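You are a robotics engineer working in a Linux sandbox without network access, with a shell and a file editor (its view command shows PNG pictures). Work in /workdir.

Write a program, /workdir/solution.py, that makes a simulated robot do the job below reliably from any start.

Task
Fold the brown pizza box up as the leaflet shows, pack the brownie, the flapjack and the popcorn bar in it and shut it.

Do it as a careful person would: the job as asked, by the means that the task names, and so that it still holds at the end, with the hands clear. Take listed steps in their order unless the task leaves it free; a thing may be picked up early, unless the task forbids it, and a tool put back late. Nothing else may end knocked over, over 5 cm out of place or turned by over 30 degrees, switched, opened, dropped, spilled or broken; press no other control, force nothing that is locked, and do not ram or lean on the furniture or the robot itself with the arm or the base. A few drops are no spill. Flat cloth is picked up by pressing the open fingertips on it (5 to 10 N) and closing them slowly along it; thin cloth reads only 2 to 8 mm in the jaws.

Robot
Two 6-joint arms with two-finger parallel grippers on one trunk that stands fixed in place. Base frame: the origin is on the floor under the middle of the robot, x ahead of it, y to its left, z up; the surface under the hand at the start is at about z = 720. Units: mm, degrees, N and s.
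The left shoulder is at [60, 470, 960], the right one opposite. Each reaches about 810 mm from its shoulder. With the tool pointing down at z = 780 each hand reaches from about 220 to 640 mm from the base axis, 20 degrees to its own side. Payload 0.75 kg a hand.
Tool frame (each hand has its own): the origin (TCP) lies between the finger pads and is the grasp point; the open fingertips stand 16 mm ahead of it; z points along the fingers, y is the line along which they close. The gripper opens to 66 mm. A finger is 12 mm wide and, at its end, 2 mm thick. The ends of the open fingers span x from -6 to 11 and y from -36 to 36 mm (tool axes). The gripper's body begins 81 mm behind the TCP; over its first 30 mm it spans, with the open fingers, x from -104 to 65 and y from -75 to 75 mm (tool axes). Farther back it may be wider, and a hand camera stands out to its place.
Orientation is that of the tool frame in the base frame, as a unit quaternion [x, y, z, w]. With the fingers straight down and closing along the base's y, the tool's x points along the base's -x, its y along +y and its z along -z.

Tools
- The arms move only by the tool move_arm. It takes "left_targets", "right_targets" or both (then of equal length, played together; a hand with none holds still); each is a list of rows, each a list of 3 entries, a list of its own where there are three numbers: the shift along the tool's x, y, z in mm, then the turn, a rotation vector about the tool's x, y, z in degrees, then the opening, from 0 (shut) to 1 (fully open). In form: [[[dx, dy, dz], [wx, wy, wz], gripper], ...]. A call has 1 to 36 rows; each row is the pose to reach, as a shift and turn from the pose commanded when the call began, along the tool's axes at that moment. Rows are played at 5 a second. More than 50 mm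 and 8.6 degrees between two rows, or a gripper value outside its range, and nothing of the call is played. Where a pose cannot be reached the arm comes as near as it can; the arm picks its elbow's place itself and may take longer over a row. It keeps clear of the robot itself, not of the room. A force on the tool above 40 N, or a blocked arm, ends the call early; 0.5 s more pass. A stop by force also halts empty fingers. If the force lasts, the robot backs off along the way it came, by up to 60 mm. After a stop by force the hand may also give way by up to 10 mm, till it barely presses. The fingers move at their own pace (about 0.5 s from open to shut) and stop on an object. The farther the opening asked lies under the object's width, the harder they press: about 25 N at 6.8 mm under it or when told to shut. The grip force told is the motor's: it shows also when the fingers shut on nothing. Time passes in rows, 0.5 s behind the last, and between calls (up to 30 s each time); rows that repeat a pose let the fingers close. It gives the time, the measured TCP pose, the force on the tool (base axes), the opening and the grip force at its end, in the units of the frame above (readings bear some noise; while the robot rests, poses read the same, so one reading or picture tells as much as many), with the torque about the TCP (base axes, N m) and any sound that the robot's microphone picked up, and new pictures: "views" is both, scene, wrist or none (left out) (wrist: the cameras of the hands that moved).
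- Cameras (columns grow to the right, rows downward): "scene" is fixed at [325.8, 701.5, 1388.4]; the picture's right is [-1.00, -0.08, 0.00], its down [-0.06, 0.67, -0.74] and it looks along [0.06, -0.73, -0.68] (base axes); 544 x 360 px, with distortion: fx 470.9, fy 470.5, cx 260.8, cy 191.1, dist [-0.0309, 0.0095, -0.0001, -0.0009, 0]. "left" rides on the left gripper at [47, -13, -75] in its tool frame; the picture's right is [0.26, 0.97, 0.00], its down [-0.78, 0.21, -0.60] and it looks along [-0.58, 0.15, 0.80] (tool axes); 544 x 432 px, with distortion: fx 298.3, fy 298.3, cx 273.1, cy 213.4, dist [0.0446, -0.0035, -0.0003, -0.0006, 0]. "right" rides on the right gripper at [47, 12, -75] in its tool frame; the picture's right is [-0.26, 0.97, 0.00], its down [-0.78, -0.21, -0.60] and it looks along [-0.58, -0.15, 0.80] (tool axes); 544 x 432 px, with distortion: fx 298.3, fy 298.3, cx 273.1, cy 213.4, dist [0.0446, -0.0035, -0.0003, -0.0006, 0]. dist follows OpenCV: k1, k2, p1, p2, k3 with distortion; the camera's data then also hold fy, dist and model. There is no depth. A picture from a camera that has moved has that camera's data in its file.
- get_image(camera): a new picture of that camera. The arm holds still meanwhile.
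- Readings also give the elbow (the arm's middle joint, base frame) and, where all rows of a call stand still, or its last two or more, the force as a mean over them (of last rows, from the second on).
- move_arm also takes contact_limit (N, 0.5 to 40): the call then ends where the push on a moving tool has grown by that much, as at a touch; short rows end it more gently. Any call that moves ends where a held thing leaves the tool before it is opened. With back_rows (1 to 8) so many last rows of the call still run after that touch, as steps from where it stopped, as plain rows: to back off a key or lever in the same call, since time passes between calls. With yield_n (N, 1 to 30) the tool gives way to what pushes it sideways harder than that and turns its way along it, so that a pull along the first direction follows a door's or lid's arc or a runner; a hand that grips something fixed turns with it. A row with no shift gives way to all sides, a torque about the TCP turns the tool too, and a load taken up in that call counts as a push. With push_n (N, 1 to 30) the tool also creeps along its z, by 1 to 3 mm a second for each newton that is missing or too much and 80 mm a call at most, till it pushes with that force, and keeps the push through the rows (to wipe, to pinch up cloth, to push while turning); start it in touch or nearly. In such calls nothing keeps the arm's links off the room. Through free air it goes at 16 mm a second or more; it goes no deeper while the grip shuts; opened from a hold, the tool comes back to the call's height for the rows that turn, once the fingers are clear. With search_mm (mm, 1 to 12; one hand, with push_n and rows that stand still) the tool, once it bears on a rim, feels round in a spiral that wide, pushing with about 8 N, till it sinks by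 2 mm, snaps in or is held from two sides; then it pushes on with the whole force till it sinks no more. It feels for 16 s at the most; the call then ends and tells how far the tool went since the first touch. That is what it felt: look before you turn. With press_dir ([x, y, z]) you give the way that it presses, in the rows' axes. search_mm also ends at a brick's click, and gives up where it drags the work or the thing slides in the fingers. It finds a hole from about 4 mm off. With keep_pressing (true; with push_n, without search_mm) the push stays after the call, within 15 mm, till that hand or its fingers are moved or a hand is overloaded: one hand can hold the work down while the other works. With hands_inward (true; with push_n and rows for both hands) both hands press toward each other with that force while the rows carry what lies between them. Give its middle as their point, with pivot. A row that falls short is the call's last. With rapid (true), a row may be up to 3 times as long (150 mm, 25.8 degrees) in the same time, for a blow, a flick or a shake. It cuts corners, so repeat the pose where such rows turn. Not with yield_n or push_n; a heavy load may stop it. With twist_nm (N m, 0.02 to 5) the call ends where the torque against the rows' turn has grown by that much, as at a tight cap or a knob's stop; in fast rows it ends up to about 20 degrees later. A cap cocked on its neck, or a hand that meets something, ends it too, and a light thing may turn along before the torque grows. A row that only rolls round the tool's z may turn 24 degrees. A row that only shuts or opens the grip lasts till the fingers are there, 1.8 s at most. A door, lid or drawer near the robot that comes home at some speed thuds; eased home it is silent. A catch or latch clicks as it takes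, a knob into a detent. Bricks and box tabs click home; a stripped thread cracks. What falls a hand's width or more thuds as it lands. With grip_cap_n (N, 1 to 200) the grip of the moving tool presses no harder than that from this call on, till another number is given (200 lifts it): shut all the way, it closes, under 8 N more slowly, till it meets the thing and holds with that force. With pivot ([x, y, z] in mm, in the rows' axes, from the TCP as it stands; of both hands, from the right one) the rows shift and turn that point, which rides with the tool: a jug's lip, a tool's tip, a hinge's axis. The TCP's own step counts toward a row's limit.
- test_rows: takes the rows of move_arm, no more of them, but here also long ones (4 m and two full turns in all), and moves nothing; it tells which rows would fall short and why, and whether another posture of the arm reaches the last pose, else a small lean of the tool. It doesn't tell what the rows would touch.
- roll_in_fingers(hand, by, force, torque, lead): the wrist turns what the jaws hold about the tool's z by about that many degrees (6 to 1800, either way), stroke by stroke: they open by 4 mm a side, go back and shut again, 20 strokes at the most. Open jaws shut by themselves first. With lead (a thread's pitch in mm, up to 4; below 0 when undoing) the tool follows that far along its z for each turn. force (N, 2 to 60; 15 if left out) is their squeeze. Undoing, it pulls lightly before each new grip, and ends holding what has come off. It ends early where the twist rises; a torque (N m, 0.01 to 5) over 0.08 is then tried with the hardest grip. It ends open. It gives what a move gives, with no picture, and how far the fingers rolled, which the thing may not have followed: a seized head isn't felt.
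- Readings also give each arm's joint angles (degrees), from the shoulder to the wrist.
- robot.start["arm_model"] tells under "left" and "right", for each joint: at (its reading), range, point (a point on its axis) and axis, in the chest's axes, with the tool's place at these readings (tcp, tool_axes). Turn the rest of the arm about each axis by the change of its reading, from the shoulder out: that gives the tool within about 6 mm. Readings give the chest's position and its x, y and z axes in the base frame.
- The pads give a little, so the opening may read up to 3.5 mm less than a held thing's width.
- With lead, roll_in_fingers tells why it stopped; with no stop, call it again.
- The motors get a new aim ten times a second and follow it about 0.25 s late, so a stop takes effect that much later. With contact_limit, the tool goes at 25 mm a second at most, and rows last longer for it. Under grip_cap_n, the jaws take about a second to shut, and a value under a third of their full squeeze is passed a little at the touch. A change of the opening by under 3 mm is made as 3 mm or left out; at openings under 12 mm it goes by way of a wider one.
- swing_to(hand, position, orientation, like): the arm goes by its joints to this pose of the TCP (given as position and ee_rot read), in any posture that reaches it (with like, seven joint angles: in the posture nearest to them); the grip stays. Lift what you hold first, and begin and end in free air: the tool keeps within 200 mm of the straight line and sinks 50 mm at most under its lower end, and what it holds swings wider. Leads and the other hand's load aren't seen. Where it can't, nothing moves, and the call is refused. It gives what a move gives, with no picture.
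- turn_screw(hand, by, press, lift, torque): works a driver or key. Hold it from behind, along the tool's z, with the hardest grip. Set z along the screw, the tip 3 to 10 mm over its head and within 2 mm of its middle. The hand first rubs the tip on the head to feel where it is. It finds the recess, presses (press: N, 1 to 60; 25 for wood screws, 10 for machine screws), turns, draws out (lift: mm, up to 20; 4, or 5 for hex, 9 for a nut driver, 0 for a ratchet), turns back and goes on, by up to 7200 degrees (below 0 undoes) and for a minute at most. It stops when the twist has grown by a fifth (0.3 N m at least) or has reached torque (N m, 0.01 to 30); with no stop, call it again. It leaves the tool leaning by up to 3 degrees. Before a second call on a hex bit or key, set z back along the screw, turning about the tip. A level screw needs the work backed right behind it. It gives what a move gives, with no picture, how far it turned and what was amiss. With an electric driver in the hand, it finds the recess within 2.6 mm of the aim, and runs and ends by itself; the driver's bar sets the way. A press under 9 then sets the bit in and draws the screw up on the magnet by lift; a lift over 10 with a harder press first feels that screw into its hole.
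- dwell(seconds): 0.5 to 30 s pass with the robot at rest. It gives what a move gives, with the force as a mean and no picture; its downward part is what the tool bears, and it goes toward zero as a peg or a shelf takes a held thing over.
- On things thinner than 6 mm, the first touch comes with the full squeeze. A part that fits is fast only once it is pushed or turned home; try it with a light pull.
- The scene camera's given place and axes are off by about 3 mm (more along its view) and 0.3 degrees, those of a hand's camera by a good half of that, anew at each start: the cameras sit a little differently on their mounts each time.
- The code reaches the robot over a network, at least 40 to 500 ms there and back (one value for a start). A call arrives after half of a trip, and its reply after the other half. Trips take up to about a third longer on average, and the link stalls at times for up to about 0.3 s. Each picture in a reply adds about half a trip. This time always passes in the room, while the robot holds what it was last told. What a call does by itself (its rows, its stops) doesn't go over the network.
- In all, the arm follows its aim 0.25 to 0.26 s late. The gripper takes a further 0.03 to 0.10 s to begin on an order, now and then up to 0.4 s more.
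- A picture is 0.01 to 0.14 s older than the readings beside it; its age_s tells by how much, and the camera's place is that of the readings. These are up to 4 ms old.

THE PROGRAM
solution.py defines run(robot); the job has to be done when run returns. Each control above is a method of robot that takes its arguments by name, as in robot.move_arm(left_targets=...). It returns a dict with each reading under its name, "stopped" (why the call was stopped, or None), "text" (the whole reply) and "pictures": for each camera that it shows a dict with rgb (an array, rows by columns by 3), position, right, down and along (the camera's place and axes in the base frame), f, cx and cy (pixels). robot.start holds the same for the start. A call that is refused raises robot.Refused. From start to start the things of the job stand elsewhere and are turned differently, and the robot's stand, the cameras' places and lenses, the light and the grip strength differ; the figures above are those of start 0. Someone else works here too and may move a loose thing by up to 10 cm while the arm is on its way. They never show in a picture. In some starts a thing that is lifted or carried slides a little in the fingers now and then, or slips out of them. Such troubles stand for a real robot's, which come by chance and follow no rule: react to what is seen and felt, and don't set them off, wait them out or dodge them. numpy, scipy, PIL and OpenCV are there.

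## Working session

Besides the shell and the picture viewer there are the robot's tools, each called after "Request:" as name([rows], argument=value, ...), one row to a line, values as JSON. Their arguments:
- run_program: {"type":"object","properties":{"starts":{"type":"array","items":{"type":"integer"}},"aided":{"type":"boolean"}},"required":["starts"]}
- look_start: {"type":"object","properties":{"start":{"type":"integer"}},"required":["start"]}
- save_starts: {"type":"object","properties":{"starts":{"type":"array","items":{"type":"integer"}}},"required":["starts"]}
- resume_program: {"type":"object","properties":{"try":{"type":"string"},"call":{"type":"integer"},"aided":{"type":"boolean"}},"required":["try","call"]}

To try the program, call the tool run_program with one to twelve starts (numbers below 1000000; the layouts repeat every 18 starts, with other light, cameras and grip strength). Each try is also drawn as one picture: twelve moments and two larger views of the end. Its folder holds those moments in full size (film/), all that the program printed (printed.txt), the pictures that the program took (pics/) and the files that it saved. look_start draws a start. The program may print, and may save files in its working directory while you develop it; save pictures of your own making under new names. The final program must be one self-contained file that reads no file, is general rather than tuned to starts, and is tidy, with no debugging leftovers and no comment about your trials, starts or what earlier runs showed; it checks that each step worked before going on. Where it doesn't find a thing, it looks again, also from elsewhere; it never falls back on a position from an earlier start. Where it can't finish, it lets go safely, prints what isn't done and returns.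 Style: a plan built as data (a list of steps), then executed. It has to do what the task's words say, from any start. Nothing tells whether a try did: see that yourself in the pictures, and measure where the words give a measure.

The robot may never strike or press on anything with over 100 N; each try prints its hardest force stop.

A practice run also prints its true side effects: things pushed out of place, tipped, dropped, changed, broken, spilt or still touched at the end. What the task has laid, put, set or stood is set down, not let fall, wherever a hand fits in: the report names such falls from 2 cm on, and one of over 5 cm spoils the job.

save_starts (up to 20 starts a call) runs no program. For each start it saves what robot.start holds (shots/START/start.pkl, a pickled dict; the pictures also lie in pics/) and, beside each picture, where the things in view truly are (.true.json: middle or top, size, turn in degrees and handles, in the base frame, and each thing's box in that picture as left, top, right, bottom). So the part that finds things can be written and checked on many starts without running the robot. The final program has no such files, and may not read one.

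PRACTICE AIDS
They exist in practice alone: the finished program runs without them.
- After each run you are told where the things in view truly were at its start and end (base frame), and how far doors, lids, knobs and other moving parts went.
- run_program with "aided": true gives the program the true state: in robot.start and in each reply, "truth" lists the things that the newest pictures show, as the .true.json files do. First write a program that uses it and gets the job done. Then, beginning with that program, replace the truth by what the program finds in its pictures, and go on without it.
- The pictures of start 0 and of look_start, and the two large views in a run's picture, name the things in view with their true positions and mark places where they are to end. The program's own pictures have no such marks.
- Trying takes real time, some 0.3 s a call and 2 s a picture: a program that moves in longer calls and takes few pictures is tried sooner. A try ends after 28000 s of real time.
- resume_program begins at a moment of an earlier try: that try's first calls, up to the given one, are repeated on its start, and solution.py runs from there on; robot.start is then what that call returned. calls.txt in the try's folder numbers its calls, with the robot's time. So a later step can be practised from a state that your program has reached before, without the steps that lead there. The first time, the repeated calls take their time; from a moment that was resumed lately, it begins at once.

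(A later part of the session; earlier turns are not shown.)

Request:
run_program(starts=[1,2,5,6,7,13,14,15,16,17,0,9], aided=true)

```text
start 1: the program ran to its end; ended at 1562 s after 629 calls; force stops 0; side effects: none; picture: runs/027_start1/film.png
truly, at the start (base frame, mm): brown pizza box middle [275.0, -86.0, 721.0], turned -162.0 degrees; brownie middle [420.0, 151.0, 736.0], turned -5.0 degrees; brown pizza box inside top [275.0, -88.0, 723.0], turned -162.0 degrees; flapjack middle [429.0, 220.0, 736.0], turned -9.0 degrees; popcorn bar middle [438.0, 290.0, 736.0], turned -6.0 degrees; brown pizza box left side middle [380.0, -52.0, 721.0], turned to 0.0 degrees (shut 90.0, open 0.0); brown pizza box left front ear middle [344.0, 60.0, 721.0], turned to -0.0 degrees (shut 90.0, open 0.0); small baking tray middle [429.0, 220.0, 723.0], turned -7.0 degrees; brown pizza box front wall middle [238.0, 24.0, 721.0], turned to -0.0 degrees (shut 90.0, open 0.0); brown pizza box left back ear middle [416.0, -162.0, 721.0], turned to 0.0 degrees (shut 90.0, open 0.0); brown pizza box wall top middle [230.0, 51.0, 721.0], turned to -0.0 degrees (shut 90.0, open 0.0); brown pizza box back wall middle [311.0, -197.0, 721.0], turned to -0.0 degrees (shut 90.0, open 0.0); brown pizza box inner wall middle [221.0, 77.0, 721.0], turned to 0.0 degrees (shut 90.0, open 0.0); brown pizza box right side middle [169.0, -121.0, 721.0], turned to 0.0 degrees (shut 90.0, open 0.0); brown pizza box right back ear middle [205.0, -231.0, 721.0], turned to 0.0 degrees (shut 90.0, open 0.0); brown pizza box left lid wing middle [442.0, -274.0, 721.0], turned to 0.0 degrees (shut 90.0, open 0.0)
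truly, at the end (base frame, mm): brown pizza box middle [380.0, -51.0, 721.0], turned -178.0 degrees; brownie middle [425.0, 160.0, 736.0], turned -2.0 degrees; brown pizza box inside top [381.0, -53.0, 723.0], turned -178.0 degrees; flapjack middle [430.0, 230.0, 736.0], turned -6.0 degrees; popcorn bar middle [435.0, 300.0, 736.0], turned -3.0 degrees; brown pizza box wall top middle [377.0, 37.0, 771.0], turned to 82.4 degrees (shut 90.0, open 0.0); brown pizza box inner wall middle [377.0, 33.0, 747.0], turned to 96.6 degrees (shut 90.0, open 0.0); brown pizza box front wall middle [377.0, 40.0, 746.0], turned to 89.5 degrees (shut 90.0, open 0.0); brown pizza box left side middle [466.0, -48.0, 746.0], turned to 91.5 degrees (shut 90.0, open 0.0); brown pizza box right side middle [294.0, -55.0, 746.0], turned to 88.8 degrees (shut 90.0, open 0.0); brown pizza box left lid wing middle [471.0, -278.0, 741.0], turned to 92.2 degrees (shut 90.0, open 0.0); brown pizza box left back ear middle [442.0, -138.0, 745.0], turned to 87.4 degrees (shut 90.0, open 0.0); brown pizza box right back ear middle [325.0, -142.0, 747.0], turned to 89.5 degrees (shut 90.0, open 0.0); brown pizza box lid middle [390.0, -278.0, 721.0], turned to -0.0 degrees (shut 90.0, open 0.0); brown pizza box lid flap middle [393.0, -360.0, 741.0], turned to 102.3 degrees (shut 90.0, open 0.0); brown pizza box back wall middle [385.0, -168.0, 721.0], turned to -0.0 degrees (shut 90.0, open 0.0)
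truly, parts that move: brown pizza box left side turns from 90 (shut) to 0 (open) degrees: 0 at the start, 0 to 158.7 on the way, 91.5 at the end; brown pizza box left front ear turns from 90 (shut) to 0 (open) degrees: -0 at the start, -71.3 to 171.8 on the way, 89.6 at the end; brown pizza box front wall turns from 90 (shut) to 0 (open) degrees: -0 at the start, -0.3 to 90.5 on the way, 89.5 at the end; brown pizza box left back ear turns from 90 (shut) to 0 (open) degrees: 0 at the start, -71.3 to 172 on the way, 87.4 at the end; brown pizza box wall top turns from 90 (shut) to 0 (open) degrees: -0 at the start, -0 to 97.6 on the way, 82.4 at the end; brown pizza box back wall turns from 90 (shut) to 0 (open) degrees: -0 at the start, -0.3 to 0.5 on the way, -0 at the end; brown pizza box inner wall turns from 90 (shut) to 0 (open) degrees: 0 at the start, -1.2 to 109.7 on the way, 96.6 at the end; brown pizza box right side turns from 90 (shut) to 0 (open) degrees: 0 at the start, 0 to 146.8 on the way, 88.8 at the end
FAILED 10

start 2: the program ran to its end; ended at 1426 s after 603 calls; force stops 0; side effects: none; picture: runs/027_start2/film.png
truly, at the start (base frame, mm): brown pizza box middle [298.0, -31.0, 721.0], turned 176.0 degrees; brownie middle [450.0, 343.0, 736.0], turned 71.0 degrees; brown pizza box inside top [298.0, -33.0, 723.0], turned 176.0 degrees; flapjack middle [385.0, 369.0, 736.0], turned 67.0 degrees; popcorn bar middle [319.0, 394.0, 736.0], turned 70.0 degrees; brown pizza box front wall middle [306.0, 85.0, 721.0], turned to -0.0 degrees (shut 90.0, open 0.0); brown pizza box wall top middle [308.0, 113.0, 721.0], turned to -0.0 degrees (shut 90.0, open 0.0); brown pizza box right side middle [187.0, -24.0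, 721.0], turned to 0.0 degrees (shut 90.0, open 0.0); brown pizza box right front ear middle [195.0, 93.0, 721.0], turned to -0.0 degrees (shut 90.0, open 0.0); brown pizza box inner wall middle [309.0, 140.0, 721.0], turned to 0.0 degrees (shut 90.0, open 0.0); brown pizza box left side middle [409.0, -39.0, 721.0], turned to 0.0 degrees (shut 90.0, open 0.0); brown pizza box left front ear middle [417.0, 79.0, 721.0], turned to -0.0 degrees (shut 90.0, open 0.0); brown pizza box back wall middle [291.0, -147.0, 721.0], turned to -0.0 degrees (shut 90.0, open 0.0); brown pizza box right back ear middle [180.0, -140.0, 721.0], turned to 0.0 degrees (shut 90.0, open 0.0); small baking tray middle [385.0, 369.0, 723.0], turned 69.0 degrees; brown pizza box left back ear middle [401.0, -154.0, 721.0], turned to 0.0 degrees (shut 90.0, open 0.0)
truly, at the end (base frame, mm): brown pizza box middle [391.0, 10.0, 721.0], turned -177.0 degrees; brownie middle [450.0, 343.0, 736.0], turned 71.0 degrees; brown pizza box inside top [392.0, 9.0, 723.0], turned -177.0 degrees; flapjack middle [385.0, 369.0, 736.0], turned 67.0 degrees; popcorn bar middle [319.0, 394.0, 736.0], turned 70.0 degrees; brown pizza box wall top middle [386.0, 99.0, 771.0], turned to 84.6 degrees (shut 90.0, open 0.0); brown pizza box left side middle [477.0, 15.0, 746.0], turned to 91.4 degrees (shut 90.0, open 0.0); brown pizza box inner wall middle [387.0, 95.0, 747.0], turned to 94.5 degrees (shut 90.0, open 0.0); brown pizza box left front ear middle [443.0, 102.0, 745.0], turned to 89.6 degrees (shut 90.0, open 0.0); brown pizza box front wall middle [386.0, 102.0, 746.0], turned to 89.4 degrees (shut 90.0, open 0.0); brown pizza box right front ear middle [329.0, 95.0, 747.0], turned to 89.6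 degrees (shut 90.0, open 0.0); brown pizza box right lid wing middle [327.0, -224.0, 740.0], turned to 101.9 degrees (shut 90.0, open 0.0); brown pizza box left back ear middle [455.0, -75.0, 745.0], turned to 88.2 degrees (shut 90.0, open 0.0); brown pizza box right side middle [305.0, 5.0, 746.0], turned to 89.0 degrees (shut 90.0, open 0.0); brown pizza box lid middle [404.0, -216.0, 721.0], turned to -0.0 degrees (shut 90.0, open 0.0); brown pizza box lid flap middle [409.0, -298.0, 741.0], turned to 102.4 degrees (shut 90.0, open 0.0)
truly, parts that move: brown pizza box front wall turns from 90 (shut) to 0 (open) degrees: -0 at the start, -0.2 to 90.6 on the way, 89.4 at the end; brown pizza box wall top turns from 90 (shut) to 0 (open) degrees: -0 at the start, -0 to 98.4 on the way, 84.6 at the end; brown pizza box right side turns from 90 (shut) to 0 (open) degrees: 0 at the start, 0 to 148.8 on the way, 89 at the end; brown pizza box right front ear turns from 90 (shut) to 0 (open) degrees: -0 at the start, -36.7 to 161.7 on the way, 89.6 at the end; brown pizza box inner wall turns from 90 (shut) to 0 (open) degrees: 0 at the start, -1.5 to 110.5 on the way, 94.5 at the end; brown pizza box left side turns from 90 (shut) to 0 (open) degrees: 0 at the start, 0 to 158.2 on the way, 91.4 at the end; brown pizza box left front ear turns from 90 (shut) to 0 (open) degrees: -0 at the start, -69.7 to 172 on the way, 89.6 at the end; brown pizza box back wall turns from 90 (shut) to 0 (open) degrees: -0 at the start, -0.4 to 0.9 on the way, 0 at the end
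FAILED 10

start 5: the program ran to its end; ended at 1509 s after 558 calls; force stops 1, the hardest at 40 N; side effects: none; picture: runs/027_start5/film.png
truly, at the start (base frame, mm): brown pizza box middle [291.0, -183.0, 721.0], turned -160.0 degrees; brownie middle [431.0, 243.0, 736.0], turned 135.0 degrees; brown pizza box inside top [292.0, -184.0, 723.0], turned -160.0 degrees; flapjack middle [380.0, 195.0, 736.0], turned 131.0 degrees; popcorn bar middle [329.0, 147.0, 736.0], turned 134.0 degrees; brown pizza box left side middle [395.0, -144.0, 721.0], turned to 0.0 degrees (shut 90.0, open 0.0); brown pizza box left back ear middle [435.0, -253.0, 721.0], turned to 0.0 degrees (shut 90.0, open 0.0); brown pizza box back wall middle [331.0, -292.0, 721.0], turned to -0.0 degrees (shut 90.0, open 0.0); brown pizza box left front ear middle [355.0, -34.0, 721.0], turned to -0.0 degrees (shut 90.0, open 0.0); brown pizza box front wall middle [251.0, -74.0, 721.0], turned to -0.0 degrees (shut 90.0, open 0.0); leaflet middle [620.0, -257.0, 853.0], turned -96.0 degrees; brown pizza box wall top middle [241.0, -47.0, 721.0], turned to -0.0 degrees (shut 90.0, open 0.0); brown pizza box right side middle [187.0, -221.0, 721.0], turned to 0.0 degrees (shut 90.0, open 0.0); brown pizza box left lid wing middle [465.0, -364.0, 721.0], turned to 0.0 degrees (shut 90.0, open 0.0); brown pizza box right back ear middle [227.0, -330.0, 721.0], turned to 0.0 degrees (shut 90.0, open 0.0); brown pizza box lid middle [369.0, -396.0, 721.0], turned to 0.0 degrees (shut 90.0, open 0.0)
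truly, at the end (base frame, mm): brown pizza box middle [289.0, -82.0, 721.0], turned -163.0 degrees; brownie middle [431.0, 243.0, 736.0], turned 135.0 degrees; brown pizza box inside top [290.0, -83.0, 723.0], turned -163.0 degrees; flapjack middle [380.0, 195.0, 736.0], turned 131.0 degrees; popcorn bar middle [329.0, 148.0, 736.0], turned 134.0 degrees; brown pizza box right back ear middle [248.0, -182.0, 754.0], turned to 98.4 degrees (shut 90.0, open 0.0); brown pizza box left front ear middle [317.0, 20.0, 745.0], turned to 89.1 degrees (shut 90.0, open 0.0); brown pizza box inner wall middle [250.0, 47.0, 751.0], turned to 41.4 degrees (shut 90.0, open 0.0); brown pizza box left back ear middle [374.0, -156.0, 745.0], turned to 74.3 degrees (shut 90.0, open 0.0); brown pizza box back wall middle [323.0, -193.0, 722.0], turned to 0.0 degrees (shut 90.0, open 0.0); brown pizza box right front ear middle [199.0, -15.0, 754.0], turned to 85.6 degrees (shut 90.0, open 0.0); brown pizza box front wall middle [255.0, 30.0, 722.0], turned to 0.5 degrees (shut 90.0, open 0.0); brown pizza box left side middle [371.0, -56.0, 746.0], turned to 91.9 degrees (shut 90.0, open 0.0); brown pizza box right side middle [199.0, -109.0, 745.0], turned to 70.6 degrees (shut 90.0, open 0.0); brown pizza box lid middle [356.0, -299.0, 722.0], turned to -0.0 degrees (shut 90.0, open 0.0); brown pizza box right lid wing middle [260.0, -332.0, 722.0], turned to 0.3 degrees (shut 90.0, open 0.0)
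truly, parts that move: brown pizza box left side turns from 90 (shut) to 0 (open) degrees: 0 at the start, 0 to 156.9 on the way, 91.9 at the end; brown pizza box left back ear turns from 90 (shut) to 0 (open) degrees: 0 at the start, -65 to 172 on the way, 74.3 at the end; brown pizza box back wall turns from 90 (shut) to 0 (open) degrees: -0 at the start, -0.3 to 0.6 on the way, 0 at the end; brown pizza box left front ear turns from 90 (shut) to 0 (open) degrees: -0 at the start, -65 to 165 on the way, 89.1 at the end; brown pizza box front wall turns from 90 (shut) to 0 (open) degrees: -0 at the start, -0.3 to 5.9 on the way, 0.5 at the end; brown pizza box wall top turns from 90 (shut) to 0 (open) degrees: -0 at the start, -0 to 128.6 on the way, 67.8 at the end; brown pizza box right side turns from 90 (shut) to 0 (open) degrees: 0 at the start, 0 to 146.8 on the way, 70.6 at the end; brown pizza box left lid wing turns from 90 (shut) to 0 (open) degrees: 0 at the start, 0 to 0.2 on the way, 0.1 at the end
FAILED 6

start 6: the program ran to its end; ended at 1401 s after 563 calls; force stops 0; side effects: none; picture: runs/027_start6/film.png
truly, at the start (base frame, mm): brown pizza box middle [306.0, -83.0, 721.0], turned -153.0 degrees; brownie middle [392.0, 375.0, 736.0], turned 109.0 degrees; brown pizza box inside top [307.0, -85.0, 723.0], turned -153.0 degrees; flapjack middle [325.0, 355.0, 736.0], turned 104.0 degrees; popcorn bar middle [258.0, 335.0, 736.0], turned 107.0 degrees; brown pizza box left side middle [405.0, -33.0, 721.0], turned to 0.0 degrees (shut 90.0, open 0.0); brown pizza box left front ear middle [351.0, 72.0, 721.0], turned to -0.0 degrees (shut 90.0, open 0.0); small baking tray middle [325.0, 355.0, 723.0], turned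 106.0 degrees; brown pizza box front wall middle [253.0, 20.0, 721.0], turned to -0.0 degrees (shut 90.0, open 0.0); brown pizza box wall top middle [240.0, 45.0, 721.0], turned to -0.0 degrees (shut 90.0, open 0.0); brown pizza box inner wall middle [228.0, 69.0, 721.0], turned to 0.0 degrees (shut 90.0, open 0.0); brown pizza box left back ear middle [458.0, -136.0, 721.0], turned to 0.0 degrees (shut 90.0, open 0.0); leaflet middle [609.0, -11.0, 853.0], turned -82.0 degrees; brown pizza box back wall middle [359.0, -187.0, 721.0], turned to -0.0 degrees (shut 90.0, open 0.0); brown pizza box right side middle [207.0, -134.0, 721.0], turned to 0.0 degrees (shut 90.0, open 0.0); brown pizza box right back ear middle [260.0, -237.0, 721.0], turned to 0.0 degrees (shut 90.0, open 0.0)
truly, at the end (base frame, mm): brown pizza box middle [406.0, -34.0, 722.0], turned -176.0 degrees; brownie middle [392.0, 375.0, 736.0], turned 109.0 degrees; brown pizza box inside top [406.0, -36.0, 723.0], turned -176.0 degrees; flapjack middle [325.0, 355.0, 736.0], turned 104.0 degrees; popcorn bar middle [258.0, 335.0, 736.0], turned 107.0 degrees; brown pizza box wall top middle [400.0, 54.0, 771.0], turned to 81.8 degrees (shut 90.0, open 0.0); brown pizza box inner wall middle [400.0, 51.0, 747.0], turned to 97.3 degrees (shut 90.0, open 0.0); brown pizza box front wall middle [399.0, 58.0, 746.0], turned to 89.5 degrees (shut 90.0, open 0.0); brown pizza box left side middle [492.0, -28.0, 746.0], turned to 91.4 degrees (shut 90.0, open 0.0); brown pizza box right side middle [320.0, -40.0, 746.0], turned to 90.9 degrees (shut 90.0, open 0.0); brown pizza box left lid wing middle [504.0, -258.0, 741.0], turned to 93.3 degrees (shut 90.0, open 0.0); brown pizza box left back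 ear middle [471.0, -117.0, 745.0], turned to 90.4 degrees (shut 90.0, open 0.0); brown pizza box right back ear middle [354.0, -126.0, 746.0], turned to 89.5 degrees (shut 90.0, open 0.0); brown pizza box lid middle [423.0, -261.0, 721.0], turned to 0.0 degrees (shut 90.0, open 0.0); brown pizza box lid flap middle [429.0, -342.0, 741.0], turned to 102.7 degrees (shut 90.0, open 0.0); brown pizza box back wall middle [415.0, -150.0, 722.0], turned to -0.0 degrees (shut 90.0, open 0.0)
truly, parts that move: brown pizza box left side turns from 90 (shut) to 0 (open) degrees: 0 at the start, 0 to 159 on the way, 91.4 at the end; brown pizza box left front ear turns from 90 (shut) to 0 (open) degrees: -0 at the start, -72.5 to 165.9 on the way, 89.6 at the end; brown pizza box front wall turns from 90 (shut) to 0 (open) degrees: -0 at the start, -1.1 to 90.5 on the way, 89.5 at the end; brown pizza box wall top turns from 90 (shut) to 0 (open) degrees: -0 at the start, -0 to 97.8 on the way, 81.8 at the end; brown pizza box inner wall turns from 90 (shut) to 0 (open) degrees: 0 at the start, 0 to 114.5 on the way, 97.3 at the end; brown pizza box left back ear turns from 90 (shut) to 0 (open) degrees: 0 at the start, -72.4 to 169 on the way, 90.4 at the end; brown pizza box back wall turns from 90 (shut) to 0 (open) degrees: -0 at the start, -0.6 to 0.6 on the way, -0 at the end; brown pizza box right side turns from 90 (shut) to 0 (open) degrees: 0 at the start, 0 to 152.6 on the way, 90.9 at the end
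FAILED 10

start 7: the program ran to its end; ended at 421 s after 185 calls; force stops 0; side effects: none; picture: runs/027_start7/film.png
truly, at the start (base frame, mm): brown pizza box middle [298.0, 31.0, 721.0], turned 148.0 degrees; brownie middle [232.0, 301.0, 736.0], turned -74.0 degrees; brown pizza box inside top [297.0, 30.0, 723.0], turned 148.0 degrees; flapjack middle [300.0, 318.0, 736.0], turned -78.0 degrees; popcorn bar middle [368.0, 335.0, 736.0], turned -75.0 degrees; brown pizza box left side middle [392.0, -28.0, 721.0], turned to -0.0 degrees (shut 90.0, open 0.0); brown pizza box front wall middle [360.0, 130.0, 721.0], turned to -0.0 degrees (shut 90.0, open 0.0); brown pizza box left front ear middle [455.0, 72.0, 721.0], turned to -0.0 degrees (shut 90.0, open 0.0); brown pizza box wall top middle [375.0, 153.0, 721.0], turned to -0.0 degrees (shut 90.0, open 0.0); brown pizza box back wall middle [236.0, -67.0, 721.0], turned to -0.0 degrees (shut 90.0, open 0.0); small baking tray middle [300.0, 318.0, 723.0], turned -76.0 degrees; brown pizza box left back ear middle [331.0, -126.0, 721.0], turned to 0.0 degrees (shut 90.0, open 0.0); brown pizza box right side middle [204.0, 90.0, 721.0], turned to 0.0 degrees (shut 90.0, open 0.0); brown pizza box inner wall middle [389.0, 177.0, 721.0], turned to -0.0 degrees (shut 90.0, open 0.0); leaflet middle [596.0, -35.0, 853.0], turned -93.0 degrees; brown pizza box right front ear middle [267.0, 190.0, 721.0], turned to -0.0 degrees (shut 90.0, open 0.0)
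truly, at the end (base frame, mm): brown pizza box middle [301.0, -14.0, 721.0], turned 140.0 degrees; brownie middle [232.0, 301.0, 736.0], turned -74.0 degrees; brown pizza box inside top [300.0, -15.0, 723.0], turned 140.0 degrees; flapjack middle [300.0, 318.0, 736.0], turned -78.0 degrees; popcorn bar middle [368.0, 335.0, 736.0], turned -75.0 degrees; brown pizza box back wall middle [226.0, -103.0, 722.0], turned to 0.0 degrees (shut 90.0, open 0.0); brown pizza box left back ear middle [312.0, -174.0, 722.0], turned to 0.6 degrees (shut 90.0, open 0.0); brown pizza box left side middle [386.0, -85.0, 722.0], turned to 0.9 degrees (shut 90.0, open 0.0); small baking tray middle [300.0, 318.0, 723.0], turned -76.0 degrees; brown pizza box right side middle [216.0, 58.0, 722.0], turned to 0.3 degrees (shut 90.0, open 0.0); brown pizza box front wall middle [376.0, 75.0, 722.0], turned to 0.2 degrees (shut 90.0, open 0.0); brown pizza box wall top middle [394.0, 97.0, 722.0], turned to -0.1 degrees (shut 90.0, open 0.0); brown pizza box left front ear middle [462.0, 5.0, 722.0], turned to 0.4 degrees (shut 90.0, open 0.0); brown pizza box right front ear middle [291.0, 147.0, 722.0], turned to 0.3 degrees (shut 90.0, open 0.0); brown pizza box inner wall middle [411.0, 118.0, 722.0], turned to -0.0 degrees (shut 90.0, open 0.0); leaflet middle [596.0, -35.0, 853.0], turned -93.0 degrees
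truly, parts that move: brown pizza box left side turns from 90 (shut) to 0 (open) degrees: -0 at the start, -0 to 3.3 on the way, 0.9 at the end; brown pizza box front wall turns from 90 (shut) to 0 (open) degrees: -0 at the start, -0 to 0.3 on the way, 0.2 at the end; brown pizza box left front ear turns from 90 (shut) to 0 (open) degrees: -0 at the start, -0 to 0.4 on the way, 0.4 at the end; brown pizza box wall top turns from 90 (shut) to 0 (open) degrees: -0 at the start, -0.1 to -0 on the way, -0.1 at the end; brown pizza box back wall turns from 90 (shut) to 0 (open) degrees: -0 at the start, -0 to 0.1 on the way, 0 at the end; brown pizza box left back ear turns from 90 (shut) to 0 (open) degrees: 0 at the start, 0 to 0.6 on the way, 0.6 at the end; brown pizza box right side turns from 90 (shut) to 0 (open) degrees: 0 at the start, 0 to 0.3 on the way, 0.3 at the end; brown pizza box inner wall turns from 90 (shut) to 0 (open) degrees: -0 at the start, -0 to -0 on the way, -0 at the end
EXC 'no room'

start 13: the program ran to its end; ended at 1959 s after 757 calls; force stops 7, the hardest at 46 N; side effects: none; picture: runs/027_start13/film.png
truly, at the start (base frame, mm): brown pizza box middle [370.0, -101.0, 721.0], turned -179.0 degrees; brownie middle [454.0, 145.0, 736.0], turned 4.0 degrees; brown pizza box inside top [370.0, -103.0, 723.0], turned -179.0 degrees; flapjack middle [452.0, 215.0, 736.0], turned 0.0 degrees; popcorn bar middle [450.0, 285.0, 736.0], turned 3.0 degrees; small baking tray middle [452.0, 215.0, 723.0], turned 2.0 degrees; brown pizza box inner wall middle [367.0, 70.0, 721.0], turned to 0.0 degrees (shut 90.0, open 0.0); brown pizza box wall top middle [368.0, 43.0, 721.0], turned to -0.0 degrees (shut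 90.0, open 0.0); brown pizza box front wall middle [368.0, 15.0, 721.0], turned to -0.0 degrees (shut 90.0, open 0.0); brown pizza box right front ear middle [257.0, 15.0, 721.0], turned to -0.0 degrees (shut 90.0, open 0.0); brown pizza box right side middle [259.0, -103.0, 721.0], turned to 0.0 degrees (shut 90.0, open 0.0); brown pizza box left front ear middle [479.0, 18.0, 721.0], turned to -0.0 degrees (shut 90.0, open 0.0); brown pizza box right back ear middle [261.0, -219.0, 721.0], turned to 0.0 degrees (shut 90.0, open 0.0); brown pizza box back wall middle [371.0, -217.0, 721.0], turned to -0.0 degrees (shut 90.0, open 0.0); brown pizza box left side middle [481.0, -100.0, 721.0], turned to 0.0 degrees (shut 90.0, open 0.0); brown pizza box left back ear middle [482.0, -215.0, 721.0], turned to 0.0 degrees (shut 90.0, open 0.0)
truly, at the end (base frame, mm): brown pizza box middle [381.0, -53.0, 721.0], turned -180.0 degrees; brownie middle [454.0, 145.0, 736.0], turned 4.0 degrees; brown pizza box inside top [381.0, -55.0, 723.0], turned -180.0 degrees; flapjack middle [452.0, 215.0, 736.0], turned 0.0 degrees; popcorn bar middle [450.0, 285.0, 736.0], turned 3.0 degrees; brown pizza box wall top middle [380.0, 36.0, 771.0], turned to 79.0 degrees (shut 90.0, open 0.0); brown pizza box left side middle [467.0, -52.0, 746.0], turned to 91.3 degrees (shut 90.0, open 0.0); brown pizza box inner wall middle [380.0, 32.0, 748.0], turned to 100.0 degrees (shut 90.0, open 0.0); brown pizza box left front ear middle [437.0, 36.0, 745.0], turned to 89.6 degrees (shut 90.0, open 0.0); brown pizza box front wall middle [380.0, 39.0, 746.0], turned to 89.5 degrees (shut 90.0, open 0.0); brown pizza box right front ear middle [322.0, 35.0, 747.0], turned to 89.6 degrees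 (shut 90.0, open 0.0); brown pizza box right lid wing middle [302.0, -284.0, 741.0], turned to 95.1 degrees (shut 90.0, open 0.0); brown pizza box left back ear middle [440.0, -139.0, 745.0], turned to 92.7 degrees (shut 90.0, open 0.0); brown pizza box right side middle [294.0, -54.0, 746.0], turned to 88.7 degrees (shut 90.0, open 0.0); brown pizza box right back ear middle [322.0, -142.0, 747.0], turned to 89.4 degrees (shut 90.0, open 0.0); brown pizza box lid middle [383.0, -280.0, 721.0], turned to 0.0 degrees (shut 90.0, open 0.0)
truly, parts that move: brown pizza box inner wall turns from 90 (shut) to 0 (open) degrees: 0 at the start, -1.2 to 111.7 on the way, 100 at the end; brown pizza box wall top turns from 90 (shut) to 0 (open) degrees: -0 at the start, -0 to 90.1 on the way, 79 at the end; brown pizza box front wall turns from 90 (shut) to 0 (open) degrees: -0 at the start, -1.1 to 90.9 on the way, 89.5 at the end; brown pizza box right front ear turns from 90 (shut) to 0 (open) degrees: -0 at the start, -60.4 to 152.3 on the way, 89.6 at the end; brown pizza box right side turns from 90 (shut) to 0 (open) degrees: 0 at the start, 0 to 155.3 on the way, 88.7 at the end; brown pizza box left front ear turns from 90 (shut) to 0 (open) degrees: -0 at the start, -24 to 165.4 on the way, 89.6 at the end; brown pizza box right back ear turns from 90 (shut) to 0 (open) degrees: 0 at the start, -60.3 to 166.3 on the way, 89.4 at the end; brown pizza box back wall turns from 90 (shut) to 0 (open) degrees: -0 at the start, -0.4 to 0.5 on the way, -0 at the end
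FAILED 10

start 14: the program ran to its end; ended at 1589 s after 613 calls; force stops 0; side effects: none; picture: runs/027_start14/film.png
truly, at the start (base frame, mm): brown pizza box middle [326.0, -134.0, 721.0], turned -169.0 degrees; brownie middle [452.0, 137.0, 736.0], turned -32.0 degrees; brown pizza box inside top [326.0, -136.0, 723.0], turned -169.0 degrees; flapjack middle [491.0, 195.0, 736.0], turned -36.0 degrees; popcorn bar middle [530.0, 253.0, 736.0], turned -33.0 degrees; brown pizza box front wall middle [304.0, -20.0, 721.0], turned to -0.0 degrees (shut 90.0, open 0.0); brown pizza box left side middle [435.0, -113.0, 721.0], turned to 0.0 degrees (shut 90.0, open 0.0); brown pizza box wall top middle [298.0, 7.0, 721.0], turned to -0.0 degrees (shut 90.0, open 0.0); brown pizza box left front ear middle [412.0, 2.0, 721.0], turned to -0.0 degrees (shut 90.0, open 0.0); brown pizza box inner wall middle [293.0, 34.0, 721.0], turned to 0.0 degrees (shut 90.0, open 0.0); brown pizza box right side middle [217.0, -156.0, 721.0], turned to -0.0 degrees (shut 90.0, open 0.0); brown pizza box right front ear middle [194.0, -40.0, 721.0], turned to -0.0 degrees (shut 90.0, open 0.0); brown pizza box back wall middle [348.0, -248.0, 721.0], turned to -0.0 degrees (shut 90.0, open 0.0); brown pizza box left back ear middle [457.0, -227.0, 721.0], turned to 0.0 degrees (shut 90.0, open 0.0); small baking tray middle [491.0, 195.0, 723.0], turned -34.0 degrees; brown pizza box right back ear middle [239.0, -269.0, 721.0], turned to 0.0 degrees (shut 90.0, open 0.0)
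truly, at the end (base frame, mm): brown pizza box middle [378.0, -49.0, 721.0], turned -178.0 degrees; brownie middle [452.0, 137.0, 736.0], turned -32.0 degrees; brown pizza box inside top [378.0, -51.0, 723.0], turned -178.0 degrees; flapjack middle [491.0, 195.0, 736.0], turned -36.0 degrees; popcorn bar middle [530.0, 253.0, 736.0], turned -33.0 degrees; brown pizza box wall top middle [376.0, 39.0, 771.0], turned to 89.9 degrees (shut 90.0, open 0.0); brown pizza box inner wall middle [376.0, 35.0, 746.0], turned to 89.2 degrees (shut 90.0, open 0.0); brown pizza box front wall middle [375.0, 42.0, 746.0], turned to 89.4 degrees (shut 90.0, open 0.0); brown pizza box left side middle [464.0, -47.0, 746.0], turned to 91.4 degrees (shut 90.0, open 0.0); brown pizza box right side middle [292.0, -52.0, 746.0], turned to 89.2 degrees (shut 90.0, open 0.0); brown pizza box left lid wing middle [466.0, -277.0, 741.0], turned to 94.9 degrees (shut 90.0, open 0.0); brown pizza box left back ear middle [440.0, -134.0, 745.0], turned to 93.6 degrees (shut 90.0, open 0.0); brown pizza box right back ear middle [322.0, -139.0, 746.0], turned to 91.7 degrees (shut 90.0, open 0.0); brown pizza box lid middle [386.0, -277.0, 722.0], turned to -0.0 degrees (shut 90.0, open 0.0); brown pizza box lid flap middle [388.0, -358.0, 741.0], turned to 102.8 degrees (shut 90.0, open 0.0); brown pizza box back wall middle [382.0, -166.0, 722.0], turned to 0.0 degrees (shut 90.0, open 0.0)
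truly, parts that move: brown pizza box front wall turns from 90 (shut) to 0 (open) degrees: -0 at the start, -0.5 to 90.5 on the way, 89.4 at the end; brown pizza box left side turns from 90 (shut) to 0 (open) degrees: 0 at the start, 0 to 144.5 on the way, 91.4 at the end; brown pizza box wall top turns from 90 (shut) to 0 (open) degrees: -0 at the start, -0 to 97.6 on the way, 89.9 at the end; brown pizza box left front ear turns from 90 (shut) to 0 (open) degrees: -0 at the start, -22.9 to 155.2 on the way, 89.6 at the end; brown pizza box inner wall turns from 90 (shut) to 0 (open) degrees: 0 at the start, -1.2 to 108.9 on the way, 89.2 at the end; brown pizza box right side turns from 90 (shut) to 0 (open) degrees: -0 at the start, -0 to 151.8 on the way, 89.2 at the end; brown pizza box right front ear turns from 90 (shut) to 0 (open) degrees: -0 at the start, -48.5 to 166.9 on the way, 89.6 at the end; brown pizza box back wall turns from 90 (shut) to 0 (open) degrees: -0 at the start, -0.4 to 0.5 on the way, 0 at the end
FAILED 10

start 15: the program ran to its end; ended at 1283 s after 530 calls; force stops 0; side effects: none; picture: runs/027_start15/film.png
truly, at the start (base frame, mm): brown pizza box middle [306.0, -102.0, 721.0], turned -173.0 degrees; brownie middle [410.0, 308.0, 736.0], turned -156.0 degrees; brown pizza box inside top [306.0, -104.0, 723.0], turned -173.0 degrees; flapjack middle [436.0, 243.0, 736.0], turned -160.0 degrees; popcorn bar middle [462.0, 178.0, 736.0], turned -157.0 degrees; small baking tray middle [436.0, 243.0, 723.0], turned -158.0 degrees; brown pizza box left side middle [416.0, -89.0, 721.0], turned to 0.0 degrees (shut 90.0, open 0.0); brown pizza box front wall middle [292.0, 13.0, 721.0], turned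 to -0.0 degrees (shut 90.0, open 0.0); brown pizza box left front ear middle [402.0, 28.0, 721.0], turned to -0.0 degrees (shut 90.0, open 0.0); brown pizza box wall top middle [288.0, 41.0, 721.0], turned to -0.0 degrees (shut 90.0, open 0.0); brown pizza box inner wall middle [285.0, 68.0, 721.0], turned to 0.0 degrees (shut 90.0, open 0.0); brown pizza box back wall middle [320.0, -218.0, 721.0], turned to -0.0 degrees (shut 90.0, open 0.0); brown pizza box left back ear middle [430.0, -203.0, 721.0], turned to 0.0 degrees (shut 90.0, open 0.0); leaflet middle [649.0, -148.0, 853.0], turned -82.0 degrees; brown pizza box lid middle [334.0, -328.0, 721.0], turned to 0.0 degrees (shut 90.0, open 0.0); brown pizza box left lid wing middle [434.0, -319.0, 721.0], turned to 0.0 degrees (shut 90.0, open 0.0)
truly, at the end (base frame, mm): brown pizza box middle [423.0, -3.0, 721.0], turned -177.0 degrees; brownie middle [410.0, 308.0, 736.0], turned -156.0 degrees; brown pizza box inside top [423.0, -4.0, 723.0], turned -177.0 degrees; flapjack middle [436.0, 243.0, 736.0], turned -160.0 degrees; popcorn bar middle [462.0, 178.0, 736.0], turned -157.0 degrees; brown pizza box wall top middle [418.0, 86.0, 771.0], turned to 84.5 degrees (shut 90.0, open 0.0); brown pizza box left side middle [509.0, 2.0, 746.0], turned to 91.2 degrees (shut 90.0, open 0.0); brown pizza box left front ear middle [475.0, 89.0, 745.0], turned to 89.6 degrees (shut 90.0, open 0.0); brown pizza box inner wall middle [419.0, 82.0, 747.0], turned to 94.6 degrees (shut 90.0, open 0.0); brown pizza box front wall middle [418.0, 89.0, 746.0], turned to 89.4 degrees (shut 90.0, open 0.0); brown pizza box right front ear middle [362.0, 83.0, 746.0], turned to 89.6 degrees (shut 90.0, open 0.0); brown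 pizza box right lid wing middle [355.0, -237.0, 741.0], turned to 94.0 degrees (shut 90.0, open 0.0); brown pizza box left back ear middle [486.0, -86.0, 745.0], turned to 92.7 degrees (shut 90.0, open 0.0); brown pizza box right side middle [337.0, -7.0, 746.0], turned to 90.5 degrees (shut 90.0, open 0.0); brown pizza box lid middle [435.0, -230.0, 721.0], turned to 0.0 degrees (shut 90.0, open 0.0); brown pizza box right back ear middle [369.0, -94.0, 746.0], turned to 90.3 degrees (shut 90.0, open 0.0)
truly, parts that move: brown pizza box left side turns from 90 (shut) to 0 (open) degrees: 0 at the start, 0 to 146.5 on the way, 91.2 at the end; brown pizza box front wall turns from 90 (shut) to 0 (open) degrees: -0 at the start, -1.1 to 90.5 on the way, 89.4 at the end; brown pizza box left front ear turns from 90 (shut) to 0 (open) degrees: -0 at the start, -27.9 to 167.1 on the way, 89.6 at the end; brown pizza box wall top turns from 90 (shut) to 0 (open) degrees: -0 at the start, -0 to 97.6 on the way, 84.5 at the end; brown pizza box inner wall turns from 90 (shut) to 0 (open) degrees: 0 at the start, -1.3 to 109.1 on the way, 94.6 at the end; brown pizza box back wall turns from 90 (shut) to 0 (open) degrees: -0 at the start, -0.6 to 0.3 on the way, -0 at the end; brown pizza box left back ear turns from 90 (shut) to 0 (open) degrees: 0 at the start, -27.9 to 172 on the way, 92.7 at the end; brown pizza box lid turns from 90 (shut) to 0 (open) degrees: 0 at the start, -0.2 to 0.2 on the way, 0 at the end
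FAILED 10

start 16: the program ran to its end; ended at 1036 s after 428 calls; force stops 0; side effects: none; picture: runs/027_start16/film.png
truly, at the start (base frame, mm): brown pizza box middle [494.0, -207.0, 721.0], turned 172.0 degrees; brownie middle [539.0, 196.0, 736.0], turned -118.0 degrees; brown pizza box inside top [494.0, -209.0, 723.0], turned 172.0 degrees; flapjack middle [600.0, 161.0, 736.0], turned -122.0 degrees; popcorn bar middle [661.0, 126.0, 736.0], turned -119.0 degrees; brown pizza box right side middle [384.0, -190.0, 721.0], turned to 0.0 degrees (shut 90.0, open 0.0); brown pizza box right front ear middle [402.0, -74.0, 721.0], turned to -0.0 degrees (shut 90.0, open 0.0); brown pizza box right back ear middle [367.0, -305.0, 721.0], turned to 0.0 degrees (shut 90.0, open 0.0); brown pizza box front wall middle [511.0, -92.0, 721.0], turned to -0.0 degrees (shut 90.0, open 0.0); brown pizza box back wall middle [477.0, -322.0, 721.0], turned to -0.0 degrees (shut 90.0, open 0.0); brown pizza box wall top middle [515.0, -64.0, 721.0], turned to -0.0 degrees (shut 90.0, open 0.0); brown pizza box inner wall middle [519.0, -37.0, 721.0], turned to 0.0 degrees (shut 90.0, open 0.0); brown pizza box left side middle [604.0, -223.0, 721.0], turned to 0.0 degrees (shut 90.0, open 0.0); brown pizza box right lid wing middle [360.0, -420.0, 721.0], turned to 0.0 degrees (shut 90.0, open 0.0); small baking tray middle [600.0, 161.0, 723.0], turned -120.0 degrees; brown pizza box left front ear middle [621.0, -107.0, 721.0], turned to -0.0 degrees (shut 90.0, open 0.0)
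truly, at the end (base frame, mm): brown pizza box middle [385.0, -9.0, 721.0], turned 180.0 degrees; brownie middle [539.0, 196.0, 736.0], turned -118.0 degrees; brown pizza box inside top [385.0, -10.0, 723.0], turned 180.0 degrees; flapjack middle [600.0, 161.0, 736.0], turned -122.0 degrees; popcorn bar middle [661.0, 126.0, 736.0], turned -119.0 degrees; brown pizza box lid flap middle [384.0, -342.0, 722.0], turned to 0.4 degrees (shut 90.0, open 0.0); brown pizza box left lid wing middle [483.0, -240.0, 731.0], turned to 30.9 degrees (shut 90.0, open 0.0); brown pizza box lid middle [384.0, -236.0, 721.0], turned to -0.0 degrees (shut 90.0, open 0.0); brown pizza box right lid wing middle [283.0, -239.0, 722.0], turned to 0.5 degrees (shut 90.0, open 0.0); brown pizza box back wall middle [385.0, -125.0, 721.0], turned to 0.0 degrees (shut 90.0, open 0.0); brown pizza box left back ear middle [443.0, -96.0, 745.0], turned to 91.9 degrees (shut 90.0, open 0.0); brown pizza box right back ear middle [326.0, -95.0, 745.0], turned to 92.7 degrees (shut 90.0, open 0.0); brown pizza box wall top middle [386.0, 80.0, 771.0], turned to 89.6 degrees (shut 90.0, open 0.0); brown pizza box right front ear middle [329.0, 80.0, 745.0], turned to 89.6 degrees (shut 90.0, open 0.0); brown pizza box front wall middle [386.0, 83.0, 746.0], turned to 89.4 degrees (shut 90.0, open 0.0); brown pizza box inner wall middle [386.0, 76.0, 746.0], turned to 89.5 degrees (shut 90.0, open 0.0)
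truly, parts that move: brown pizza box right side turns from 90 (shut) to 0 (open) degrees: 0 at the start, 0 to 152.4 on the way, 91.4 at the end; brown pizza box right front ear turns from 90 (shut) to 0 (open) degrees: -0 at the start, -50.8 to 168.8 on the way, 89.6 at the end; brown pizza box right back ear turns from 90 (shut) to 0 (open) degrees: 0 at the start, -50.8 to 172 on the way, 92.7 at the end; brown pizza box front wall turns from 90 (shut) to 0 (open) degrees: -0 at the start, -1 to 90.5 on the way, 89.4 at the end; brown pizza box back wall turns from 90 (shut) to 0 (open) degrees: -0 at the start, -0.4 to 0.4 on the way, 0 at the end; brown pizza box wall top turns from 90 (shut) to 0 (open) degrees: -0 at the start, -0.3 to 97.7 on the way, 89.6 at the end; brown pizza box inner wall turns from 90 (shut) to 0 (open) degrees: 0 at the start, -1 to 106.5 on the way, 89.5 at the end; brown pizza box left side turns from 90 (shut) to 0 (open) degrees: 0 at the start, 0 to 158.5 on the way, 91.6 at the end
EXC 'no room'

start 17: the program ran to its end; ended at 698 s after 237 calls; force stops 1, the hardest at 46 N; side effects: none; picture: runs/027_start17/film.png
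truly, at the start (base frame, mm): brown pizza box middle [374.0, -255.0, 721.0], turned -164.0 degrees; brownie middle [400.0, 74.0, 736.0], turned -45.0 degrees; brown pizza box inside top [374.0, -257.0, 723.0], turned -164.0 degrees; flapjack middle [451.0, 122.0, 736.0], turned -49.0 degrees; popcorn bar middle [502.0, 170.0, 736.0], turned -46.0 degrees; brown pizza box left side middle [481.0, -225.0, 721.0], turned to 0.0 degrees (shut 90.0, open 0.0); brown pizza box left back ear middle [512.0, -337.0, 721.0], turned to 0.0 degrees (shut 90.0, open 0.0); brown pizza box back wall middle [405.0, -367.0, 721.0], turned to -0.0 degrees (shut 90.0, open 0.0); brown pizza box left front ear middle [449.0, -112.0, 721.0], turned to -0.0 degrees (shut 90.0, open 0.0); small baking tray middle [451.0, 122.0, 723.0], turned -47.0 degrees; brown pizza box front wall middle [342.0, -143.0, 721.0], turned to -0.0 degrees (shut 90.0, open 0.0); leaflet middle [707.0, -334.0, 853.0], turned -86.0 degrees; brown pizza box wall top middle [335.0, -116.0, 721.0], turned to -0.0 degrees (shut 90.0, open 0.0); brown pizza box right side middle [267.0, -285.0, 721.0], turned to 0.0 degrees (shut 90.0, open 0.0); brown pizza box left lid wing middle [533.0, -450.0, 721.0], turned to 0.0 degrees (shut 90.0, open 0.0); brown pizza box inner wall middle [327.0, -90.0, 721.0], turned to 0.0 degrees (shut 90.0, open 0.0)
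truly, at the end (base frame, mm): brown pizza box middle [334.0, -150.0, 722.0], turned -152.0 degrees; brownie middle [400.0, 74.0, 736.0], turned -45.0 degrees; brown pizza box inside top [335.0, -152.0, 723.0], turned -152.0 degrees; flapjack middle [451.0, 122.0, 736.0], turned -49.0 degrees; popcorn bar middle [502.0, 170.0, 736.0], turned -46.0 degrees; brown pizza box right front ear middle [191.0, -100.0, 747.0], turned to -35.3 degrees (shut 90.0, open 0.0); brown pizza box right side middle [259.0, -191.0, 747.0], turned to 91.4 degrees (shut 90.0, open 0.0); brown pizza box front wall middle [279.0, -48.0, 722.0], turned to -1.0 degrees (shut 90.0, open 0.0); brown pizza box wall top middle [266.0, -23.0, 722.0], turned to 7.0 degrees (shut 90.0, open 0.0); brown pizza box left front ear middle [345.0, -44.0, 749.0], turned to 89.8 degrees (shut 90.0, open 0.0); brown pizza box inner wall middle [253.0, 1.0, 725.0], turned to 1.3 degrees (shut 90.0, open 0.0); brown pizza box left side middle [412.0, -108.0, 746.0], turned to 85.5 degrees (shut 90.0, open 0.0); brown pizza box right back ear middle [324.0, -254.0, 745.0], turned to 94.7 degrees (shut 90.0, open 0.0); brown pizza box left back ear middle [429.0, -197.0, 748.0], turned to 93.6 degrees (shut 90.0, open 0.0); brown pizza box back wall middle [389.0, -252.0, 722.0], turned to 0.1 degrees (shut 90.0, open 0.0); small baking tray middle [451.0, 122.0, 723.0], turned -47.0 degrees
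truly, parts that move: brown pizza box left side turns from 90 (shut) to 0 (open) degrees: 0 at the start, 0 to 143.7 on the way, 85.5 at the end; brown pizza box left back ear turns from 90 (shut) to 0 (open) degrees: 0 at the start, -21 to 172 on the way, 93.6 at the end; brown pizza box back wall turns from 90 (shut) to 0 (open) degrees: -0 at the start, -0.4 to 0.4 on the way, 0.1 at the end; brown pizza box left front ear turns from 90 (shut) to 0 (open) degrees: -0 at the start, -21 to 164 on the way, 89.8 at the end; brown pizza box front wall turns from 90 (shut) to 0 (open) degrees: -0 at the start, -1 to 0.6 on the way, -1 at the end; brown pizza box wall top turns from 90 (shut) to 0 (open) degrees: -0 at the start, -0 to 8.2 on the way, 7 at the end; brown pizza box right side turns from 90 (shut) to 0 (open) degrees: 0 at the start, 0 to 156.7 on the way, 91.4 at the end; brown pizza box left lid wing turns from 90 (shut) to 0 (open) degrees: 0 at the start, 0 to 0.2 on the way, 0.2 at the end
EXC 'no room'

start 0: the program ran to its end; ended at 1821 s after 758 calls; force stops 2, the hardest at 40 N; side effects: none; picture: runs/027_start0/film.png
truly, at the start (base frame, mm): brown pizza box middle [369.0, -119.0, 721.0], turned -165.0 degrees; brownie middle [451.0, 268.0, 736.0], turned -119.0 degrees; brown pizza box inside top [370.0, -121.0, 723.0], turned -165.0 degrees; flapjack middle [511.0, 232.0, 736.0], turned -123.0 degrees; popcorn bar middle [571.0, 196.0, 736.0], turned -120.0 degrees; brown pizza box front wall middle [339.0, -7.0, 721.0], turned to -0.0 degrees (shut 90.0, open 0.0); brown pizza box wall top middle [331.0, 20.0, 721.0], turned to -0.0 degrees (shut 90.0, open 0.0); brown pizza box right side middle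 [262.0, -149.0, 721.0], turned to 0.0 degrees (shut 90.0, open 0.0); brown pizza box right front ear middle [231.0, -35.0, 721.0], turned to -0.0 degrees (shut 90.0, open 0.0); brown pizza box inner wall middle [324.0, 46.0, 721.0], turned to 0.0 degrees (shut 90.0, open 0.0); brown pizza box left side middle [477.0, -90.0, 721.0], turned to 0.0 degrees (shut 90.0, open 0.0); brown pizza box left front ear middle [445.0, 23.0, 721.0], turned to -0.0 degrees (shut 90.0, open 0.0); brown pizza box back wall middle [400.0, -231.0, 721.0], turned to -0.0 degrees (shut 90.0, open 0.0); brown pizza box right back ear middle [293.0, -260.0, 721.0], turned to 0.0 degrees (shut 90.0, open 0.0); brown pizza box left back ear middle [507.0, -202.0, 721.0], turned to 0.0 degrees (shut 90.0, open 0.0); small baking tray middle [511.0, 232.0, 723.0], turned -121.0 degrees
truly, at the end (base frame, mm): brown pizza box middle [427.0, -110.0, 721.0], turned -178.0 degrees; brownie middle [451.0, 268.0, 736.0], turned -119.0 degrees; brown pizza box inside top [427.0, -112.0, 723.0], turned -178.0 degrees; flapjack middle [511.0, 232.0, 736.0], turned -123.0 degrees; popcorn bar middle [571.0, 196.0, 736.0], turned -120.0 degrees; brown pizza box right front ear middle [360.0, -23.0, 751.0], turned to 85.6 degrees (shut 90.0, open 0.0); brown pizza box right side middle [336.0, -114.0, 746.0], turned to 78.6 degrees (shut 90.0, open 0.0); brown pizza box inner wall middle [421.0, 34.0, 781.0], turned to -0.1 degrees (shut 90.0, open 0.0); brown pizza box wall top middle [421.0, 20.0, 757.0], turned to 15.6 degrees (shut 90.0, open 0.0); brown pizza box front wall middle [422.0, 0.0, 738.0], turned to 42.2 degrees (shut 90.0, open 0.0); brown pizza box left front ear middle [491.0,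 -17.0, 755.0], turned to 86.3 degrees (shut 90.0, open 0.0); brown pizza box left lid wing middle [518.0, -337.0, 741.0], turned to 93.2 degrees (shut 90.0, open 0.0); brown pizza box right back ear middle [366.0, -200.0, 751.0], turned to 92.1 degrees (shut 90.0, open 0.0); brown pizza box left side middle [522.0, -106.0, 745.0], turned to 68.9 degrees (shut 90.0, open 0.0); brown pizza box left back ear middle [500.0, -194.0, 754.0], turned to 92.5 degrees (shut 90.0, open 0.0); brown pizza box lid middle [437.0, -337.0, 721.0], turned to -0.0 degrees (shut 90.0, open 0.0)
truly, parts that move: brown pizza box front wall turns from 90 (shut) to 0 (open) degrees: -0 at the start, -1 to 94.2 on the way, 42.2 at the end; brown pizza box wall top turns from 90 (shut) to 0 (open) degrees: -0 at the start, -0 to 83 on the way, 15.6 at the end; brown pizza box right side turns from 90 (shut) to 0 (open) degrees: 0 at the start, 0 to 157.4 on the way, 78.6 at the end; brown pizza box right front ear turns from 90 (shut) to 0 (open) degrees: -0 at the start, -67.4 to 161.2 on the way, 85.6 at the end; brown pizza box inner wall turns from 90 (shut) to 0 (open) degrees: 0 at the start, -7 to 10.9 on the way, -0.1 at the end; brown pizza box left side turns from 90 (shut) to 0 (open) degrees: 0 at the start, 0 to 118.8 on the way, 68.9 at the end; brown pizza box left front ear turns from 90 (shut) to 0 (open) degrees: -0 at the start, -0 to 162.1 on the way, 86.3 at the end; brown pizza box back wall turns from 90 (shut) to 0 (open) degrees: -0 at the start, -0.3 to 0.2 on the way, -0 at the end
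FAILED 10

start 9: the program ran to its end; ended at 1503 s after 621 calls; force stops 0; side effects: none; picture: runs/027_start9/film.png
truly, at the start (base frame, mm): brown pizza box middle [382.0, -154.0, 721.0], turned 170.0 degrees; brownie middle [358.0, 233.0, 736.0], turned -87.0 degrees; brown pizza box inside top [381.0, -156.0, 723.0], turned 170.0 degrees; flapjack middle [428.0, 234.0, 736.0], turned -91.0 degrees; popcorn bar middle [498.0, 235.0, 736.0], turned -88.0 degrees; brown pizza box right side middle [272.0, -134.0, 721.0], turned to 0.0 degrees (shut 90.0, open 0.0); brown pizza box front wall middle [403.0, -40.0, 721.0], turned to -0.0 degrees (shut 90.0, open 0.0); brown pizza box right front ear middle [294.0, -19.0, 721.0], turned to -0.0 degrees (shut 90.0, open 0.0); brown pizza box wall top middle [408.0, -13.0, 721.0], turned to -0.0 degrees (shut 90.0, open 0.0); brown pizza box inner wall middle [413.0, 14.0, 721.0], turned to 0.0 degrees (shut 90.0, open 0.0); brown pizza box back wall middle [361.0, -269.0, 721.0], turned to -0.0 degrees (shut 90.0, open 0.0); brown pizza box right back ear middle [252.0, -248.0, 721.0], turned to 0.0 degrees (shut 90.0, open 0.0); brown pizza box left side middle [491.0, -174.0, 721.0], turned to 0.0 degrees (shut 90.0, open 0.0); brown pizza box left front ear middle [512.0, -59.0, 721.0], turned to -0.0 degrees (shut 90.0, open 0.0); brown pizza box left back ear middle [470.0, -288.0, 721.0], turned to 0.0 degrees (shut 90.0, open 0.0); brown pizza box lid middle [341.0, -378.0, 721.0], turned to 0.0 degrees (shut 90.0, open 0.0)
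truly, at the end (base frame, mm): brown pizza box middle [390.0, -7.0, 721.0], turned -177.0 degrees; brownie middle [358.0, 233.0, 736.0], turned -87.0 degrees; brown pizza box inside top [390.0, -9.0, 723.0], turned -177.0 degrees; flapjack middle [428.0, 234.0, 736.0], turned -91.0 degrees; popcorn bar middle [498.0, 235.0, 736.0], turned -88.0 degrees; brown pizza box wall top middle [386.0, 81.0, 770.0], turned to 91.1 degrees (shut 90.0, open 0.0); brown pizza box inner wall middle [386.0, 77.0, 746.0], turned to 88.0 degrees (shut 90.0, open 0.0); brown pizza box front wall middle [385.0, 84.0, 746.0], turned to 89.4 degrees (shut 90.0, open 0.0); brown pizza box left side middle [476.0, -3.0, 746.0], turned to 91.3 degrees (shut 90.0, open 0.0); brown pizza box right side middle [303.0, -12.0, 746.0], turned to 89.3 degrees (shut 90.0, open 0.0); brown pizza box left lid wing middle [483.0, -233.0, 741.0], turned to 91.9 degrees (shut 90.0, open 0.0); brown pizza box left back ear middle [453.0, -91.0, 745.0], turned to 92.7 degrees (shut 90.0, open 0.0); brown pizza box right back ear middle [335.0, -97.0, 746.0], turned to 92.9 degrees (shut 90.0, open 0.0); brown pizza box lid middle [402.0, -234.0, 722.0], turned to -0.0 degrees (shut 90.0, open 0.0); brown pizza box lid flap middle [406.0, -316.0, 741.0], turned to 102.8 degrees (shut 90.0, open 0.0); brown pizza box back wall middle [396.0, -123.0, 722.0], turned to 0.0 degrees (shut 90.0, open 0.0)
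truly, parts that move: brown pizza box right side turns from 90 (shut) to 0 (open) degrees: 0 at the start, 0 to 146.1 on the way, 89.3 at the end; brown pizza box front wall turns from 90 (shut) to 0 (open) degrees: -0 at the start, -1.1 to 90.5 on the way, 89.4 at the end; brown pizza box right front ear turns from 90 (shut) to 0 (open) degrees: -0 at the start, -27.7 to 161.1 on the way, 89.6 at the end; brown pizza box wall top turns from 90 (shut) to 0 (open) degrees: -0 at the start, -0 to 98.3 on the way, 91.1 at the end; brown pizza box inner wall turns from 90 (shut) to 0 (open) degrees: 0 at the start, -1.4 to 109.4 on the way, 88 at the end; brown pizza box back wall turns from 90 (shut) to 0 (open) degrees: -0 at the start, -0.2 to 0.5 on the way, 0 at the end; brown pizza box right back ear turns from 90 (shut) to 0 (open) degrees: 0 at the start, -27.6 to 172 on the way, 92.9 at the end; brown pizza box left side turns from 90 (shut) to 0 (open) degrees: 0 at the start, 0 to 152.8 on the way, 91.3 at the end
FAILED 10
```

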